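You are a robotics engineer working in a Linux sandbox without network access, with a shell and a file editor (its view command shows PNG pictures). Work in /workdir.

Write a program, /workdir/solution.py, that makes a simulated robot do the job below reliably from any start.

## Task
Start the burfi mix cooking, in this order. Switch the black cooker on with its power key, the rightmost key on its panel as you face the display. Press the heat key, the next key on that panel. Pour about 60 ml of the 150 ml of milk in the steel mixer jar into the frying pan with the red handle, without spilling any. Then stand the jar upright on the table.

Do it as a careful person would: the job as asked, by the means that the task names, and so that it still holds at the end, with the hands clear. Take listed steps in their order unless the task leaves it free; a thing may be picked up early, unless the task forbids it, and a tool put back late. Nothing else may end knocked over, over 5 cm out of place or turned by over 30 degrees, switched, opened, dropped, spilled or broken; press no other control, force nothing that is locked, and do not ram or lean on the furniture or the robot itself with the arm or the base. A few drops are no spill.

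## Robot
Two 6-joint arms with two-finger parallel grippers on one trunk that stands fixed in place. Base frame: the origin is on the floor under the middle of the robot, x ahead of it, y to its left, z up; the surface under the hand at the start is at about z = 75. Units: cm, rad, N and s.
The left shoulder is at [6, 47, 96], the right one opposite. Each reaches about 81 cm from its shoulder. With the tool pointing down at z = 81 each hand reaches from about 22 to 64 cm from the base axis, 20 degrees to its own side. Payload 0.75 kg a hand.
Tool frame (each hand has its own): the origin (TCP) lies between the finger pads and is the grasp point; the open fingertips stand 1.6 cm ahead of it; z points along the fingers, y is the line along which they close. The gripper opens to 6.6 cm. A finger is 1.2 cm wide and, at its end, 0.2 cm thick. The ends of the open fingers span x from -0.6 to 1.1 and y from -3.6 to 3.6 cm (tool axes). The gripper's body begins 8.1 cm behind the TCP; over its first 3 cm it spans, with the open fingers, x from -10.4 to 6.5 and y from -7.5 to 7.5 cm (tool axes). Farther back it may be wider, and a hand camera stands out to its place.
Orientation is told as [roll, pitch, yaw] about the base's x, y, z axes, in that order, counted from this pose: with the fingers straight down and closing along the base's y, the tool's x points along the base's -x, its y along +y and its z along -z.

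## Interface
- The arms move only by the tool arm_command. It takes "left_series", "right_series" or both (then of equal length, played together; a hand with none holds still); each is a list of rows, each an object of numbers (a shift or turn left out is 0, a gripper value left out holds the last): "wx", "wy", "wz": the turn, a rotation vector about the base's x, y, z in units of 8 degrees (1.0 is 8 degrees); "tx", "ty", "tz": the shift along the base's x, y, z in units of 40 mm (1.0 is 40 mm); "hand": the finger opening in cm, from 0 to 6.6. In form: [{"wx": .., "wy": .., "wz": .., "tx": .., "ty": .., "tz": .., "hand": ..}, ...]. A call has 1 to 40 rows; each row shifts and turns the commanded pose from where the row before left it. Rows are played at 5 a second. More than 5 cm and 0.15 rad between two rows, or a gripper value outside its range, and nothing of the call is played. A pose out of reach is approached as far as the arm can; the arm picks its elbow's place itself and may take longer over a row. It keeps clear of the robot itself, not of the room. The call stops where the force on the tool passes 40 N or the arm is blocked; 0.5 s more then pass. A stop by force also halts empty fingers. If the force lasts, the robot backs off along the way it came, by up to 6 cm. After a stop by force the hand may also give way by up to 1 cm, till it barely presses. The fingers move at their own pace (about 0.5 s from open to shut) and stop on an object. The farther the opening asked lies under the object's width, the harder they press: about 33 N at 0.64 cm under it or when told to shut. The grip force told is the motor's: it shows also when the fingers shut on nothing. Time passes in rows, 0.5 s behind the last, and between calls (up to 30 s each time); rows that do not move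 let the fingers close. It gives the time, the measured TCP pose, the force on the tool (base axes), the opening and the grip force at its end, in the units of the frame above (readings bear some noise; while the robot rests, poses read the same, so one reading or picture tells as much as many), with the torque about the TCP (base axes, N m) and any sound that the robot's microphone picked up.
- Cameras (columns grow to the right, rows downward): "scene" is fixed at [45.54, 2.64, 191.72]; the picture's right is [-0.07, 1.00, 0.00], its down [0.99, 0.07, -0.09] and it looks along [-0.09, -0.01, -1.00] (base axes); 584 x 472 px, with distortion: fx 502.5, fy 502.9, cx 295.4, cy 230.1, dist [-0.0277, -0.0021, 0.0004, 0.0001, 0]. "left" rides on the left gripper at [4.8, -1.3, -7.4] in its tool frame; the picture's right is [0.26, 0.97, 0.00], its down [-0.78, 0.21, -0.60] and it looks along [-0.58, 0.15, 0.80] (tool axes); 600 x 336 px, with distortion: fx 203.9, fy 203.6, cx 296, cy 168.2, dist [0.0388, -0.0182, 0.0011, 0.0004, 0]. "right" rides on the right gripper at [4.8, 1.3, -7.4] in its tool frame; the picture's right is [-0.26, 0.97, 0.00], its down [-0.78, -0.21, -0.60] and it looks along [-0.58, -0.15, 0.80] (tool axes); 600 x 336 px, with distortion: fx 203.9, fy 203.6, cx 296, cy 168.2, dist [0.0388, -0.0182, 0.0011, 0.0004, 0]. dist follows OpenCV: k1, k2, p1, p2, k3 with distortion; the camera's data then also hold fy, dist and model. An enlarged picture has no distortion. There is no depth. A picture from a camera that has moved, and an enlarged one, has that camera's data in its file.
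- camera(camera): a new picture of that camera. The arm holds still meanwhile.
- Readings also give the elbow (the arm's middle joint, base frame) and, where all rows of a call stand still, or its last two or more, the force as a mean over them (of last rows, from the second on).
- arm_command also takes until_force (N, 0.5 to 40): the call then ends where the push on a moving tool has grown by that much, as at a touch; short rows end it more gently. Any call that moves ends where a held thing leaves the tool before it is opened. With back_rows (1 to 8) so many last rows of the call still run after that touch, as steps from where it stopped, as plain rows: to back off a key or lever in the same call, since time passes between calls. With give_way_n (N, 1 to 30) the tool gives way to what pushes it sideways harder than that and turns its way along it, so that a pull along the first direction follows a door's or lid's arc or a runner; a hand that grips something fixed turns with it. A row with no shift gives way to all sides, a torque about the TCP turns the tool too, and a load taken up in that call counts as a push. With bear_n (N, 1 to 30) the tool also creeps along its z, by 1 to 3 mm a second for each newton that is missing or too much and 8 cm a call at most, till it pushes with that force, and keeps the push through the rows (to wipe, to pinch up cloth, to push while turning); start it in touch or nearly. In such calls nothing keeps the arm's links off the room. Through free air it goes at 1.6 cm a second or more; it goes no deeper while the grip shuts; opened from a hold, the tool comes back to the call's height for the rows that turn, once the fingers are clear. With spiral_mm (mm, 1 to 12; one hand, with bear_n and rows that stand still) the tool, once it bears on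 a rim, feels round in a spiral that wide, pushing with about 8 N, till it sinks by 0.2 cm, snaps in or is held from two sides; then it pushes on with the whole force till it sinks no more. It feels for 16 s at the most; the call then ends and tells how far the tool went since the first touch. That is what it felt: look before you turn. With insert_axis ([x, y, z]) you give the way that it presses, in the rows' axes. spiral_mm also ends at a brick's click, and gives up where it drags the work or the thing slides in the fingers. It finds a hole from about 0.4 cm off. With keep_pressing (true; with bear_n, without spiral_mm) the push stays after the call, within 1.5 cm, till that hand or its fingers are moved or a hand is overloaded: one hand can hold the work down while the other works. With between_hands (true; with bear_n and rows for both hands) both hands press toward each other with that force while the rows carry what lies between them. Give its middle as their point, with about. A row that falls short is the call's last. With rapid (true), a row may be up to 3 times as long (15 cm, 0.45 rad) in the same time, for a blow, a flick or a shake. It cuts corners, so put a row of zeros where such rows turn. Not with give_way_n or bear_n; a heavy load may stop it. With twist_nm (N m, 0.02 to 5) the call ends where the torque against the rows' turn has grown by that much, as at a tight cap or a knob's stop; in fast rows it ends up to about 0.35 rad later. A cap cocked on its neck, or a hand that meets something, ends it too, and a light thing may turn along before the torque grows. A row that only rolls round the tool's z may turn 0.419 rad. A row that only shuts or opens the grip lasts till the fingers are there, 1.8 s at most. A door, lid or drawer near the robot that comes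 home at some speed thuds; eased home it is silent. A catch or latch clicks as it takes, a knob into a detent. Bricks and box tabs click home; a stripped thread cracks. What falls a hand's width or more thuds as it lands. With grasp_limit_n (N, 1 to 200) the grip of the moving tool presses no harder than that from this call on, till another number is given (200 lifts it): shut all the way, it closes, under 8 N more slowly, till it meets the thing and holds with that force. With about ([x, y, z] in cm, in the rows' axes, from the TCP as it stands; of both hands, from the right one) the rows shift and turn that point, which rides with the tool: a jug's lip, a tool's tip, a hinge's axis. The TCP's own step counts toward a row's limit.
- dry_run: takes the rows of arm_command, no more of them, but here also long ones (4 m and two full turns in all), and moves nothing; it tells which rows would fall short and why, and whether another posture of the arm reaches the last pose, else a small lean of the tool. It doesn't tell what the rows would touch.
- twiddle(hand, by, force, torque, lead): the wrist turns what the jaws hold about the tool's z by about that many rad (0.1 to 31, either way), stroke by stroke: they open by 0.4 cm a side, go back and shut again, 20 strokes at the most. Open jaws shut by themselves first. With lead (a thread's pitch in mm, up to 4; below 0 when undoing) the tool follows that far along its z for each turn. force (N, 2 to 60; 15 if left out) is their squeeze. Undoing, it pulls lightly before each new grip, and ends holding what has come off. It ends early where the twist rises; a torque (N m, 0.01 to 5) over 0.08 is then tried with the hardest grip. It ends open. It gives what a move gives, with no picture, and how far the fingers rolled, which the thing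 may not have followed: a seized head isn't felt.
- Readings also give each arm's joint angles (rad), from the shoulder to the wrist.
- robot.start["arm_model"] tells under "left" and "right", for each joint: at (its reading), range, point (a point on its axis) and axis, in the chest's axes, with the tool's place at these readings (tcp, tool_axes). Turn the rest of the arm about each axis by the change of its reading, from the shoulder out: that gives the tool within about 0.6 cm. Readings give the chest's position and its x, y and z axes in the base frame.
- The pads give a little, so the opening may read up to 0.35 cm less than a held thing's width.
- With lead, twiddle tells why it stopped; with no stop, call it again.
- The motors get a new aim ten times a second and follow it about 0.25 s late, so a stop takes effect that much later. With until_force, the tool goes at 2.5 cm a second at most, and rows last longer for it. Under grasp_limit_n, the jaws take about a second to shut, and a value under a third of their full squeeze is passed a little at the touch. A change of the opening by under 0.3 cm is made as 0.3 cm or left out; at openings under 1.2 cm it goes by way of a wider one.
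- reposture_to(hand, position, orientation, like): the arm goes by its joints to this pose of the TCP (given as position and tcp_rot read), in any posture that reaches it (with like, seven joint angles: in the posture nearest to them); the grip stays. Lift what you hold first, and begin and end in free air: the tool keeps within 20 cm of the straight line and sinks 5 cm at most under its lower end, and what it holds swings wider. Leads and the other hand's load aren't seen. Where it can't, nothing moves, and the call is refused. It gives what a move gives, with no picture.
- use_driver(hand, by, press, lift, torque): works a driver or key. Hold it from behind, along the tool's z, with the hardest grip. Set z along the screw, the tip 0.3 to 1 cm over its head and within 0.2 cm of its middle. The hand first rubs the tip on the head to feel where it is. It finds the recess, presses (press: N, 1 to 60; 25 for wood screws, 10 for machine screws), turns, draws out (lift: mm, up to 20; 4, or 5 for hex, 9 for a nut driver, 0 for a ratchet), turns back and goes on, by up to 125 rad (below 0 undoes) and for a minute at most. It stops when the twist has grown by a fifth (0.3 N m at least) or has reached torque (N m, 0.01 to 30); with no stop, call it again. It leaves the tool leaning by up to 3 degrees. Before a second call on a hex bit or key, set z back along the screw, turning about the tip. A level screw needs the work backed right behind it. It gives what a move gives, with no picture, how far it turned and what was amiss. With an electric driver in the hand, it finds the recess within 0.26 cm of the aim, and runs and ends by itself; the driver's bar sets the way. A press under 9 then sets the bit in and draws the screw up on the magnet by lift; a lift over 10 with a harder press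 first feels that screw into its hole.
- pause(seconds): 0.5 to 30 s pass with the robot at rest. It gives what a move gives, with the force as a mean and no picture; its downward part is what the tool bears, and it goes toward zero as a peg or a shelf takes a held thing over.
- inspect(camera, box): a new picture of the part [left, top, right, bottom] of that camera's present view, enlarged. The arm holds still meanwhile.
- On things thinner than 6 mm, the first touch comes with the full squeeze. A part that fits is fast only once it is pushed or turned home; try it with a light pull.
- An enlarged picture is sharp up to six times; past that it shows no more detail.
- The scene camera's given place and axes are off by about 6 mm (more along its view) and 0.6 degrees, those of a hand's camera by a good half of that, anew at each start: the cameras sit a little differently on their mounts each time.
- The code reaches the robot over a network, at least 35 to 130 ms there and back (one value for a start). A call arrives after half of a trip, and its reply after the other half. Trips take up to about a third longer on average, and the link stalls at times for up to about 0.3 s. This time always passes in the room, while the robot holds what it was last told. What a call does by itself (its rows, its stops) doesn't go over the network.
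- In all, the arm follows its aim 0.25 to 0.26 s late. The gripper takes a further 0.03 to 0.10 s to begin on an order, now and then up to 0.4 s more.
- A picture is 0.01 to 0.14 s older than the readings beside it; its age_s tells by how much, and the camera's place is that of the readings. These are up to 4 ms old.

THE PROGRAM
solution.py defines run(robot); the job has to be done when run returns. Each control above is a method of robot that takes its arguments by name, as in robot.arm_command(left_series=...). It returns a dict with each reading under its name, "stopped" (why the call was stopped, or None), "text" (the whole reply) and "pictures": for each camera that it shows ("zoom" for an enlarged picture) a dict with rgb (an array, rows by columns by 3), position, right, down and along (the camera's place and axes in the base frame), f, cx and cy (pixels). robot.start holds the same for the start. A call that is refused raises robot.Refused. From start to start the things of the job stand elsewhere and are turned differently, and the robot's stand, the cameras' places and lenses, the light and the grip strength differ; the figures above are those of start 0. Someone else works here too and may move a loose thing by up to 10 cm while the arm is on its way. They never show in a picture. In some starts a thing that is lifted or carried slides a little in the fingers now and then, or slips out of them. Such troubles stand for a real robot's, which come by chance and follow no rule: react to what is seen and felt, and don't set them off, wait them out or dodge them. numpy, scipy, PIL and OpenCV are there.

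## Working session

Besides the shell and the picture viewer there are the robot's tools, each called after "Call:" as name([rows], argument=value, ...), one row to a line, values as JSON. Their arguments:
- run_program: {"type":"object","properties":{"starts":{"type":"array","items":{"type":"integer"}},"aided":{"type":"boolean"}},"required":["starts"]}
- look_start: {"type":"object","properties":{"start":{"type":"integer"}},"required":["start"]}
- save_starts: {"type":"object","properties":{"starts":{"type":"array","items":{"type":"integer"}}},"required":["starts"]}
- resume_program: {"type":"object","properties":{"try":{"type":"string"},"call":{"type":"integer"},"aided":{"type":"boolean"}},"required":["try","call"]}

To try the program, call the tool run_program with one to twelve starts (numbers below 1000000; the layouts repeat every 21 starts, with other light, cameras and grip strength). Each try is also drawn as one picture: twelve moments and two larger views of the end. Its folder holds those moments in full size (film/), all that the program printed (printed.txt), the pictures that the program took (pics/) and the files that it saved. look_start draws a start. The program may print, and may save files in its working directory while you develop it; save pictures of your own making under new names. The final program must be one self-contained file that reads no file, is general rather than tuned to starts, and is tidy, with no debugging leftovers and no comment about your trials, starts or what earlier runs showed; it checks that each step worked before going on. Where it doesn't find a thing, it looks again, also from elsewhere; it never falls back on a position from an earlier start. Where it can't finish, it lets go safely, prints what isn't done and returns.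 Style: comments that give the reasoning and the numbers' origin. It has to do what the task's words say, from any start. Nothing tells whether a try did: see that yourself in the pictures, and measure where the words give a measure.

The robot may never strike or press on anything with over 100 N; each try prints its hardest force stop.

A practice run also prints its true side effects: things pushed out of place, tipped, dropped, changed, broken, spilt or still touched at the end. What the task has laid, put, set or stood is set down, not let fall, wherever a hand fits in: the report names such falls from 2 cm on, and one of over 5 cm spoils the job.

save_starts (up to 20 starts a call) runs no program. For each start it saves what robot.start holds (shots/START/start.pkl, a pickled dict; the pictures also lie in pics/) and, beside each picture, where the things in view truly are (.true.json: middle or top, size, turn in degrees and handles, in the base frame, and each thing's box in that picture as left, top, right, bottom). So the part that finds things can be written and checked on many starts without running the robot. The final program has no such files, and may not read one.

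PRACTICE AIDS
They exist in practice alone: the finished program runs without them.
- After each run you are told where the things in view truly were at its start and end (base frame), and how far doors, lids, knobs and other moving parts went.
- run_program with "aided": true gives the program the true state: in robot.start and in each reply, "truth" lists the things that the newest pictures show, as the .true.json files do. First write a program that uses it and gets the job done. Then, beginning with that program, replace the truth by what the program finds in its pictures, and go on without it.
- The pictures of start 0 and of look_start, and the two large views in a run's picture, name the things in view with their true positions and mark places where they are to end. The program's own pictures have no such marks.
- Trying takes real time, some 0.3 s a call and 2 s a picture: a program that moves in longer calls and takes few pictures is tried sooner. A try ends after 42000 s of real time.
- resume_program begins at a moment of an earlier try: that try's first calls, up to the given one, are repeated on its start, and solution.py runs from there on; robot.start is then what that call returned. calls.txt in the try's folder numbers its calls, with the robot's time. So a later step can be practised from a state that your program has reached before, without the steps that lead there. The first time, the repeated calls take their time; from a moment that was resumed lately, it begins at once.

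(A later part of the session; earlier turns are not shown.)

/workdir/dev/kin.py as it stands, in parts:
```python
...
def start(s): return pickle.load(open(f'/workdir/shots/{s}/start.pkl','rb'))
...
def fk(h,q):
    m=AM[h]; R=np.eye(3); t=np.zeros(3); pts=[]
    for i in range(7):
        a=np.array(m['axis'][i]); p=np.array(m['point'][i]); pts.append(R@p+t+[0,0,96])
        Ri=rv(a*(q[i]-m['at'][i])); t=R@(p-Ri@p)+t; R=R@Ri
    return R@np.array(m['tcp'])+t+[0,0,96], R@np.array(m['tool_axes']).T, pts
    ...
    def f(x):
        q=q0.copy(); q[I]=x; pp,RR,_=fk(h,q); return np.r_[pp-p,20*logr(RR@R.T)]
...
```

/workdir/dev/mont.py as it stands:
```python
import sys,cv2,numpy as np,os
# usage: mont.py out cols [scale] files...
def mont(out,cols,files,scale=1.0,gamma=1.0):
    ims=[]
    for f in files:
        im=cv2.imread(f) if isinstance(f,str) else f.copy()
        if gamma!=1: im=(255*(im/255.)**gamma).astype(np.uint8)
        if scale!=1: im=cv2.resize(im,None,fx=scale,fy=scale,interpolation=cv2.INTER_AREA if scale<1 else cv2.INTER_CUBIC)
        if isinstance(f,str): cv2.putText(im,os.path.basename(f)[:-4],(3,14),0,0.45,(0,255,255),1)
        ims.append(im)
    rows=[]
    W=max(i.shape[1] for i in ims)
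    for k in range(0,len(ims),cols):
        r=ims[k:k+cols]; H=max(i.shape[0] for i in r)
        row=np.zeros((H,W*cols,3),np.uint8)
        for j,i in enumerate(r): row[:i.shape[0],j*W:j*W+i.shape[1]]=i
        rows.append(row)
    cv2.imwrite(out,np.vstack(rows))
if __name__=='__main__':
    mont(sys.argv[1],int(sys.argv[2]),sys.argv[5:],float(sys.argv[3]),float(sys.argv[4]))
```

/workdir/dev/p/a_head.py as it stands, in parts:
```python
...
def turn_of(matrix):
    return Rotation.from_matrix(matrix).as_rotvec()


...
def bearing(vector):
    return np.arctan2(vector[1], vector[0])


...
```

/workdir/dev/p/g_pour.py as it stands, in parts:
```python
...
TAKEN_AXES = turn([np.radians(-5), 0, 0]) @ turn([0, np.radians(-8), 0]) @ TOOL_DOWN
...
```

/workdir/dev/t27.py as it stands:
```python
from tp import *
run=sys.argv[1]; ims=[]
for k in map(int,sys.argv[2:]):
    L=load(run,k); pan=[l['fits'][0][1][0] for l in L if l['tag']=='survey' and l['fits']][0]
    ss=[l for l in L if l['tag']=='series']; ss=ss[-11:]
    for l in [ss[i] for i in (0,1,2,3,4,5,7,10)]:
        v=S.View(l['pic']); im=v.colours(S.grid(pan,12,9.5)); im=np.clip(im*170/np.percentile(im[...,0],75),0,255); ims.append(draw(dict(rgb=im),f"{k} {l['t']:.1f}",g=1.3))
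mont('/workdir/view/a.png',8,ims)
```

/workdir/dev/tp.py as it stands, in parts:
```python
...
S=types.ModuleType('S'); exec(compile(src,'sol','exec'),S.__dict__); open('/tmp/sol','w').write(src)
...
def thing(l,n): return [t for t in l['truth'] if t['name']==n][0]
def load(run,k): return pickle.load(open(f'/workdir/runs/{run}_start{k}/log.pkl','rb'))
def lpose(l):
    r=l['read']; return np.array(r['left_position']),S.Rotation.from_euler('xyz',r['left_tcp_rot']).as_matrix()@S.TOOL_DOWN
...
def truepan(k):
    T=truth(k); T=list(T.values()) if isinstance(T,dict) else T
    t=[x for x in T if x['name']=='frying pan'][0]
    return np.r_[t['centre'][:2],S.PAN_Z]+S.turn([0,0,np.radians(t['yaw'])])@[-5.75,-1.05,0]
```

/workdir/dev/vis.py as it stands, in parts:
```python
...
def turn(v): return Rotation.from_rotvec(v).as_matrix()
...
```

View /workdir/view/a.png

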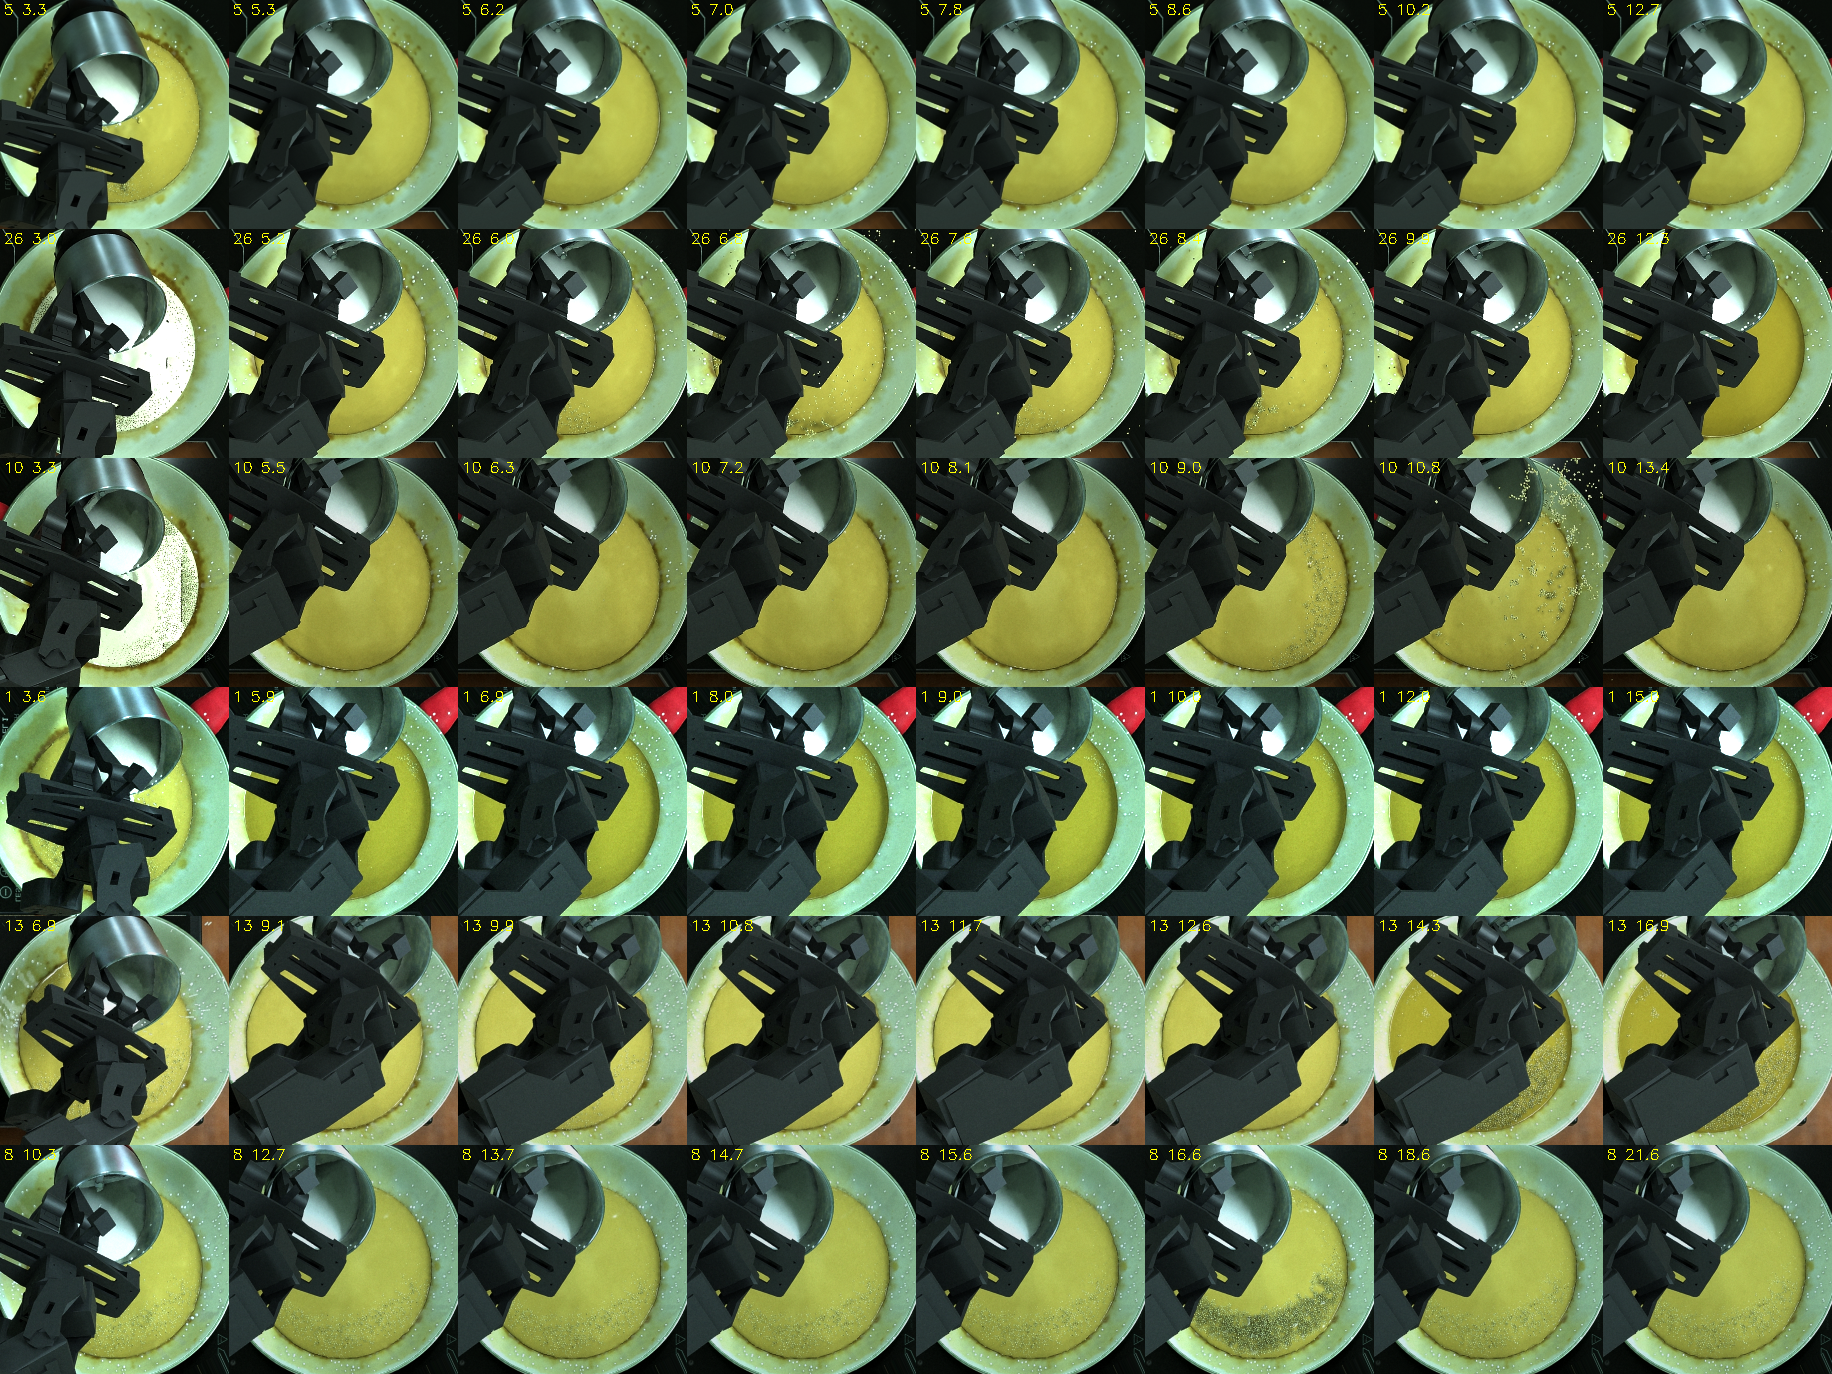

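```bash
cd /workdir/dev && python t27.py 019 21 6 17 9 11 && python - <<'E'
from tp import *
for k in (5,26,10,1,13,21,6,8,17,9,11):
    L=load('019',k); pan=truepan(k%21)*[1,1,0]; l=[l for l in L if l['tag']=='peak2'][0]; j=thing(l,'mixer jar'); p,R=lpose(l)
    a=R@S.TAKEN_AXES[:,2]; way=S.bearing(a); F=S.turn(way*S.UP)@S.turn([0,np.radians(j.get('tilt',0)),0]); c=np.array(j['centre'])
    lip=c+F@[5,0,5.1]-pan; foot=c+F@[4.4,0,-5.1]-pan
    stood=[l for l in L if l['tag']=='take.follow'][-1]['fits'][0][1][:2]
    h=[l for l in L if l['tag']=='pour.check_hold'][-1]; p1,R1=lpose(h); m,F1,_=max([o for n,o in h['fits'] if n=='fit_rim'],key=lambda f:f[2])
    cr=p+R@((m-5.05*F1[:,2]-p1)@R1); seen=[l['fits'][0][1][0] for l in L if l['tag']=='survey' and l['fits']][0]
    print(k,'lip',lip.round(1),'foot',foot.round(1),'way',round(np.degrees(way)),'true-read centre',(c-cr).round(1),'zerr',round(stood[0][2]-85.1,1),'pan seen-true',(seen-pan)[:2].round(1))
E
```

```text
5 lip [ 1.1  1.8 91.2] foot [-0.8 -6.9 86.3] way 78 true-read centre [-0.9 -0.5 -1.5] zerr 0.8 pan seen-true [ 1.5 -0.1]
26 lip [ 1.4  2.1 91.8] foot [-0.4 -6.7 86.9] way 78 true-read centre [-0.9 -0.7 -1.5] zerr 0.9 pan seen-true [ 1.8 -0.1]
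10 lip [-0.1  1.3 91.3] foot [-1.6 -7.6 86.6] way 81 true-read centre [-0.9 -0.6 -1.1] zerr 0.5 pan seen-true [ 0.2 -0.7]
1 lip [ 3.7 -0.6 93.1] foot [ 0.4 -8.9 88.2] way 68 true-read centre [1.2 0.3 1.5] zerr -0.2 pan seen-true [ 2.3 -2.5]
13 lip [-0.1  0.8 91. ] foot [-1.1 -8.1 86.1] way 83 true-read centre [-0.4 -0.3 -0.6] zerr 0.4 pan seen-true [ 0.9 -1.1]
21 lip [-1.4  3.8 94.1] foot [-4.2 -4.5 88.9] way 72 true-read centre [-0.8 -0.8 -1.7] zerr 0.9 pan seen-true [-1.1  2.1]
6 lip [ 1.6  3.5 91.8] foot [-0.6 -5.3 87.1] way 76 true-read centre [0.6 0.3 0.2] zerr 0.1 pan seen-true [1.1 0.9]
8 lip [ 0.1  1.9 92.3] foot [-0.7 -6.8 87. ] way 84 true-read centre [-0.7 -0.6 -1.2] zerr 0.7 pan seen-true [1.3 0.2]
17 lip [ 1.9  2.8 93. ] foot [-1.4 -5.5 88.1] way 68 true-read centre [1.2 0.8 1.1] zerr -0.3 pan seen-true [1.3 0.1]
9 lip [ 0.2  2.7 94.3] foot [-1.6 -5.9 89.1] way 78 true-read centre [-0.1 -0.3 -0.4] zerr 0.5 pan seen-true [-0.2  0.9]
11 lip [ 0.2  1.6 91.6] foot [-1.5 -7.  86.4] way 79 true-read centre [-0.6 -0.4 -0.6] zerr 0.5 pan seen-true [ 0.6 -0.2]
```

View /workdir/view/a.png

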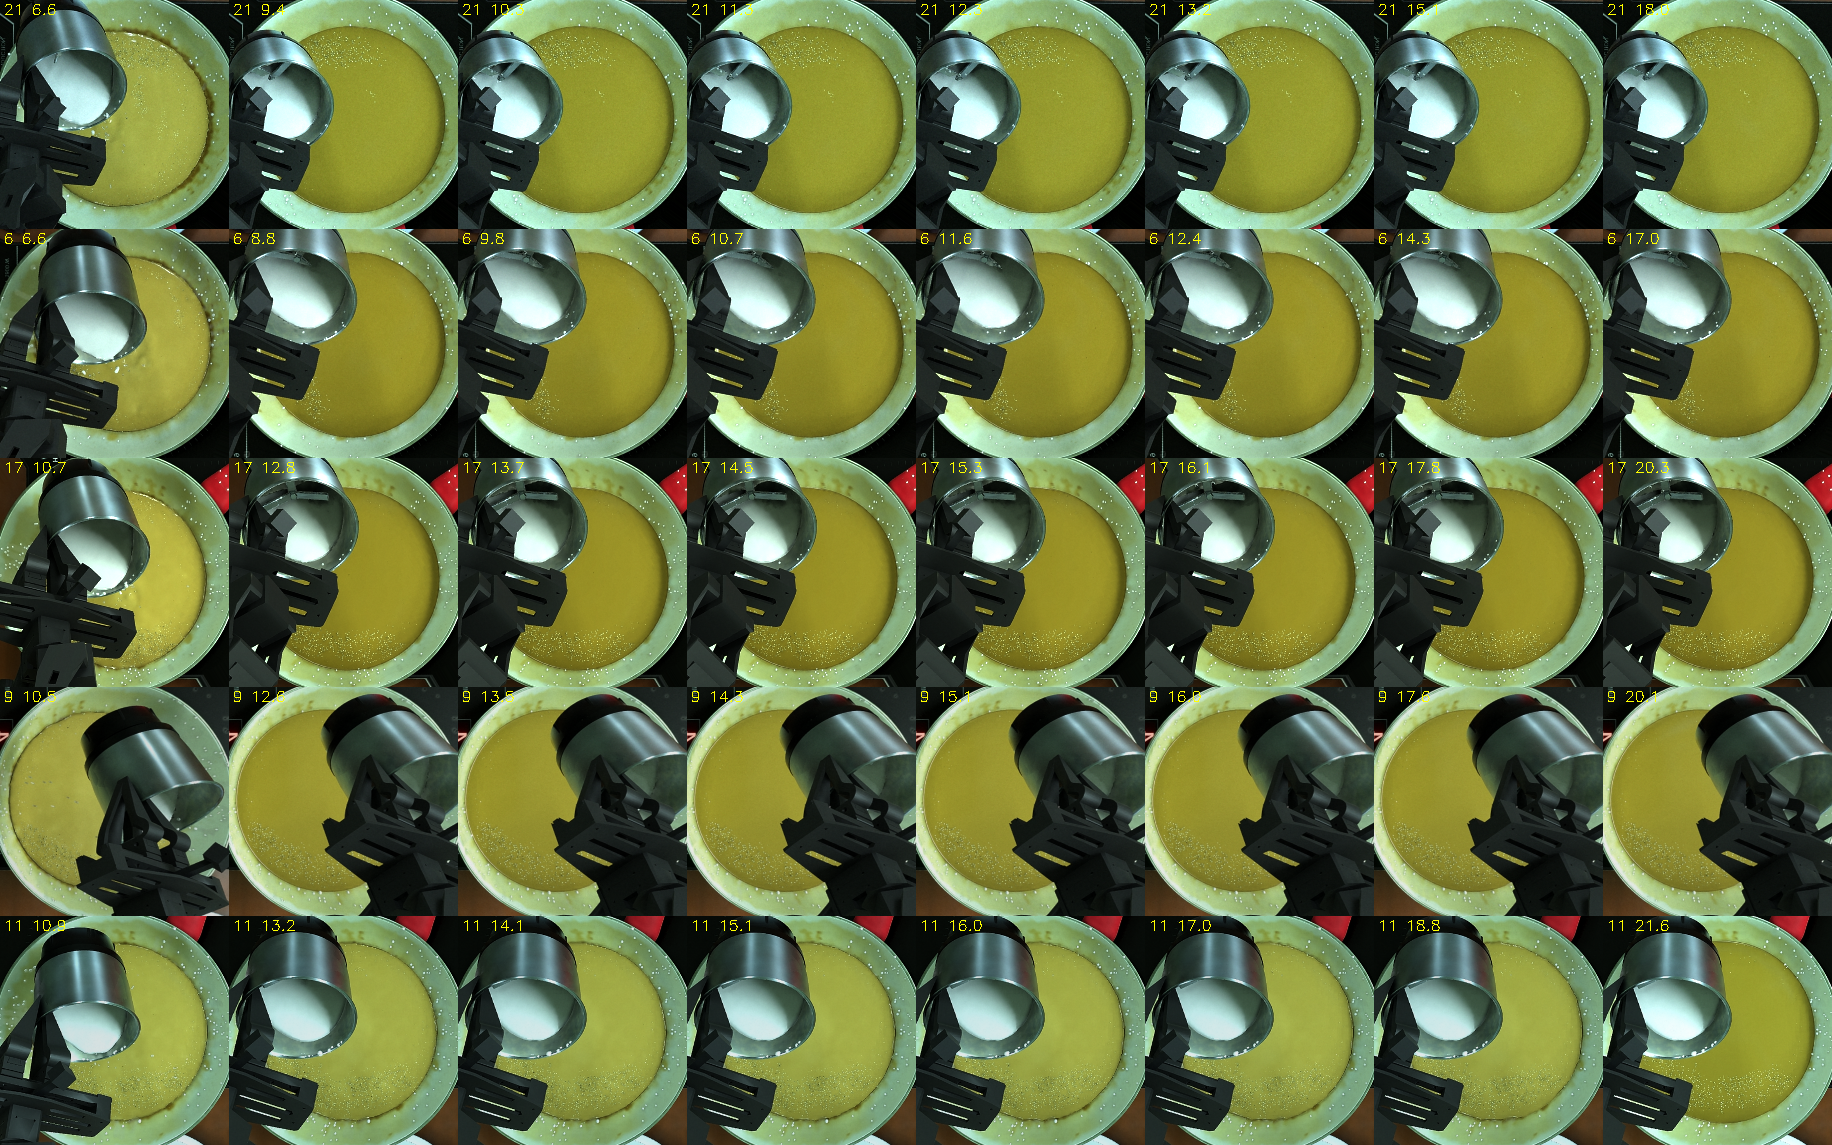

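```bash
cd /workdir/dev
cat kin.py | head -50; python - <<'E'
from tp import *
import kin
am=start(0)['arm_model']['left']; print(am)
E
```

```text
import sys; sys.path.insert(0,'/workdir/dev')
from base import *
import json
from scipy.optimize import least_squares
def truth(s):
    T={}
    for c in ['scene','left','right']:
        for t in json.load(open(f'/workdir/shots/{s}/pics/000_{c}.true.json'))['things']: T[t['name']]=t
    return T
def start(s): return pickle.load(open(f'/workdir/shots/{s}/start.pkl','rb'))
AM=start(0)['arm_model']
def fk(h,q):
    m=AM[h]; R=np.eye(3); t=np.zeros(3); pts=[]
    for i in range(7):
        a=np.array(m['axis'][i]); p=np.array(m['point'][i]); pts.append(R@p+t+[0,0,96])
        Ri=rv(a*(q[i]-m['at'][i])); t=R@(p-Ri@p)+t; R=R@Ri
    return R@np.array(m['tcp'])+t+[0,0,96], R@np.array(m['tool_axes']).T, pts
def ik(h,p,R,q0=None):
    q0=np.array(AM[h]['at'] if q0 is None else q0); I=[0,1,3,4,5,6]
    def f(x):
        q=q0.copy(); q[I]=x; pp,RR,_=fk(h,q); return np.r_[pp-p,20*logr(RR@R.T)]
    r=least_squares(f,q0[I]); q=q0.copy(); q[I]=r.x
    return q,np.linalg.norm(r.fun)
def bowl(t):
    y=np.radians(t['yaw']); c,s=np.cos(y),np.sin(y); o=np.array([-5.75,-1.05])
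    return np.array(t['centre'][:2])+[c*o[0]-s*o[1],s*o[0]+c*o[1]]
if __name__=='__main__':
    for s in range(21):
        T=truth(s); b=bowl(T['frying pan']); hk=np.array(T['heat key']['centre'][:2]); hd=np.array(T['frying pan']['handles'][0][:2])
        v=b-[6,47]
        print(s,b.round(1),'rel cooker',(b-T['induction cooker']['centre'][:2]).round(1),'D',np.hypot(*v).round(1),'az',np.degrees(np.arctan2(v[1],v[0])).round(),'to heat',np.linalg.norm(b-hk).round(1),'handle dir',np.degrees(np.arctan2(*(hd-b)[::-1])).round(),'hd-heat',(hd-hk).round(1))
{'at': [1.07216, 0.46949, 0.0, 0.77266, 0.00052, 1.91271, 1.07076], 'range': [[-3.05433, 3.05433], [-1.81514, 1.22173], [0.0, 0.0], [0.03491, 3.10669], [-3.05433, 3.05433], [-1.8326, 2.19911], [-3.05433, 3.05433]], 'point': [[6.0, 47.0, -4.8], [6.0, 47.0, 0.0], [6.0, 47.0, 0.0], [15.03, 30.42, 24.06], [24.09, 13.79, 30.51], [28.61, 5.48, 33.74], [28.54, 5.6, 23.27]], 'axis': [[0.0, 0.0, -1.0], [0.8782, 0.4783, 0.0], [0.0, 0.0, 0.0], [0.8782, 0.4783, 0.0], [-0.4527, 0.8312, -0.3227], [0.8783, 0.4781, -0.0005], [0.0068, -0.0115, 0.9999]], 'slides': [False, False, False, False, False, False, False], 'tcp': [28.48, 5.71, 13.77], 'tool_axes': [[-1.0, 0.0006, 0.006], [0.0007, 0.9999, 0.0115], [-0.006, 0.0115, -0.9999]]}
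```

```bash
cd /workdir/dev && cat > fr.py <<'E'
from tp import *
import kin
I=[0,1,3,4,5,6]
def jac(q):
    p,R,_=fk('left',q); J=[]
    for i in I:
        d=q.copy(); d[i]+=1e-4; p2,R2,_=fk('left',d); J.append(np.r_[(p2-p)/100,S.turn_of(R2@R.T)]/1e-4)
    return np.array(J).T
if __name__=='__main__':
  for run,k in (('019',21),('019',8),('016',0),('016',5)):
    L=load(run,k); last=None; print(run,k)
    for l in L:
        r=l['read']
        if l['cam']!='left' and l['tag']!='series' or l['n']<42: continue
        q=np.array(r['left_joint angles'])
        if last is not None and abs(q-last).max()<.004: continue
        last=q; t=jac(q).T@np.r_[r['left_force'],r['left_moment']]
        print(' ',l['tag'][-16:].ljust(16),'q',q[I],'F',np.array(r['left_force']),'tau',t)
E
python fr.py
```

```text
019 21
  locate           q [ 0.91 -0.27  2.08  0.01  1.33  0.9 ] F [-5.5  8.6 -2.2] tau [-0.26  0.61  3.76 -0.09  2.41  0.01]
  take.follow      q [ 0.56 -0.09  2.26  0.25  1.09  0.43] F [ 0.5 -0.9  7.7] tau [ 0.19 -1.69 -1.71  0.3   0.4  -0.01]
  take.follow      q [0.53 0.08 2.26 0.28 0.94 0.36] F [-1.9  0.5  5.4] tau [ 0.33 -0.91  0.09  0.15  0.93 -0.02]
  take.check_hold  q [ 0.51 -0.15  1.88  0.22  1.58  0.51] F [  3.5  -0.9 -13.1] tau [-0.49  3.59  2.33 -0.71 -1.42  0.02]
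  nd_up.check_hold q [0.95 0.55 0.92 0.33 1.23 2.82] F [ 1.3 -3.   3. ] tau [ 0.33 -0.97 -1.07  0.34 -0.26  0.08]
  pour.check_hold  q [0.88 0.61 0.93 0.53 1.13 2.71] F [-17.8  20.   -9.2] tau [ 3.12  4.25  7.89 -0.6   5.98  0.13]
  series           q [0.76 0.72 0.94 0.97 0.99 2.4 ] F [ 1.1 -1.5  2.2] tau [ 0.31 -0.87 -0.67  0.26  0.15  0.09]
  series           q [0.74 0.73 0.97 1.08 0.98 2.31] F [ 2.6 -2.3  2.6] tau [-0.16 -1.1  -1.1   0.31 -0.17  0.07]
  series           q [0.8  0.72 0.96 0.79 1.07 2.57] F [ 1.5 -2.   1. ] tau [ 0.14 -0.12 -0.34  0.13  0.02  0.1 ]
019 8
  locate           q [0.58 0.02 1.77 0.01 1.35 0.57] F [-11.4   8.8  -5.7] tau [-0.42  1.42  5.33 -0.19  2.72  0.02]
  take.follow      q [0.36 0.25 1.81 0.23 1.16 0.27] F [-3.2  0.3  3.8] tau [ 0.42 -1.31  0.04  0.2   0.64  0.03]
  take.follow      q [0.33 0.36 1.84 0.24 1.04 0.2 ] F [ 3.4 -1.5  6.1] tau [ 0.03 -2.42 -2.41  0.3  -0.25  0.02]
  take.check_hold  q [0.33 0.18 1.52 0.21 1.57 0.33] F [  1.4  -0.3 -14. ] tau [-0.16  5.15  3.17 -0.64 -0.95 -0.01]
  nd_up.check_hold q [0.8  0.57 0.93 0.24 1.14 2.85] F [-6.3  5.5 -2. ] tau [0.79 1.12 2.52 0.13 2.14 0.12]
  pour.check_hold  q [0.68 0.64 0.94 0.57 1.04 2.67] F [-21.4  18.3  -8.8] tau [ 2.3   4.33  8.13 -0.98  6.05  0.09]
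  series           q [0.59 0.71 0.98 0.94 0.93 2.39] F [ 5.7 -3.7  2. ] tau [-1.06 -0.86 -1.67  0.2  -1.3   0.05]
  series           q [0.56 0.71 1.08 1.11 0.91 2.23] F [ 19.4 -12.1  -3.6] tau [-2.87  3.29 -1.89  0.02 -3.24  0.02]
  series           q [0.63 0.66 0.95 0.74 1.   2.57] F [ 9.3 -6.3 -9.4] tau [-1.74  6.51  2.09 -0.96 -1.51  0.13]
  series           q [0.63 0.66 0.95 0.74 1.   2.57] F [ 9.9 -9.3 -8.7] tau [-0.65  6.11  1.4  -0.56 -1.84  0.1 ]
016 0
  locate           q [ 0.89 -0.25  2.05  0.    1.33  0.89] F [-5.5  9.3 -2.6] tau [-0.45  0.53  3.84 -0.2   2.34  0.02]
  take.follow      q [ 0.56 -0.1   2.27  0.27  1.09  0.43] F [ 0.6 -1.3  6.5] tau [ 0.29 -1.34 -1.5   0.33  0.38 -0.04]
  take.follow      q [0.53 0.07 2.27 0.29 0.93 0.35] F [-3.5  0.9  5. ] tau [ 0.53 -0.62  0.82  0.16  1.25 -0.01]
  take.check_hold  q [ 0.5  -0.14  1.88  0.23  1.57  0.5 ] F [  1.9  -3.8 -13.8] tau [ 0.41  3.78  2.49 -0.15 -1.46  0.03]
  nd_up.check_hold q [0.94 0.55 0.92 0.31 1.25 2.85] F [-3.6  3.9 -0.3] tau [0.73 0.14 1.27 0.21 1.41 0.08]
  peak             q [0.72 0.74 0.94 1.07 1.   2.35] F [1.3 0.4 2.4] tau [-0.44 -1.11 -0.64  0.13  0.23  0.06]
  stand.check_hold q [ 0.5  -0.2   1.9   0.26  1.53  0.5 ] F [12.3 -9.1 -1.3] tau [-0.28  1.35 -3.28  0.4  -3.22  0.05]
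  locate           q [ 0.92 -0.24  2.04  0.01  1.36  0.92] F [ 2.3 -0.8 -8.3] tau [-0.36  2.01  1.5  -0.2  -0.79 -0.01]
016 5
  locate           q [ 0.94 -0.32  2.13  0.01  1.33  0.94] F [-4.3  8.5 -3.2] tau [-0.36  0.96  3.94 -0.16  2.34  0.  ]
  take.follow      q [ 0.59 -0.19  2.38  0.26  1.04  0.45] F [ 0.  -0.3  6.2] tau [ 0.17 -1.12 -1.16  0.18  0.44 -0.04]
  take.follow      q [ 0.53 -0.03  2.4   0.29  0.87  0.33] F [ 1.1 -0.7  6.4] tau [ 0.08 -1.26 -1.33  0.14  0.35 -0.03]
  take.check_hold  q [ 0.52 -0.28  2.01  0.22  1.54  0.51] F [  2.3  -0.4 -13.7] tau [-0.36  3.13  2.83 -0.73 -1.16 -0.01]
  nd_up.check_hold q [0.85 0.57 0.92 0.3  1.2  2.84] F [-13.2  12.6  -7. ] tau [2.05 3.22 5.73 0.02 4.26 0.08]
  peak             q [0.59 0.49 1.51 1.32 0.9  1.98] F [ 17.6 -13.8  -7.5] tau [-2.76  4.89 -1.84  0.24 -3.94  0.05]
  stand.check_hold q [ 0.51 -0.31  2.    0.26  1.53  0.51] F [ 9.1 -5.5 -3.1] tau [-0.61  1.23 -1.9   0.01 -2.53  0.07]
  locate           q [ 0.97 -0.33  2.13  0.01  1.35  0.97] F [ 1.6 -0.3 -8.5] tau [-0.28  1.75  1.75 -0.15 -0.65 -0.01]
```

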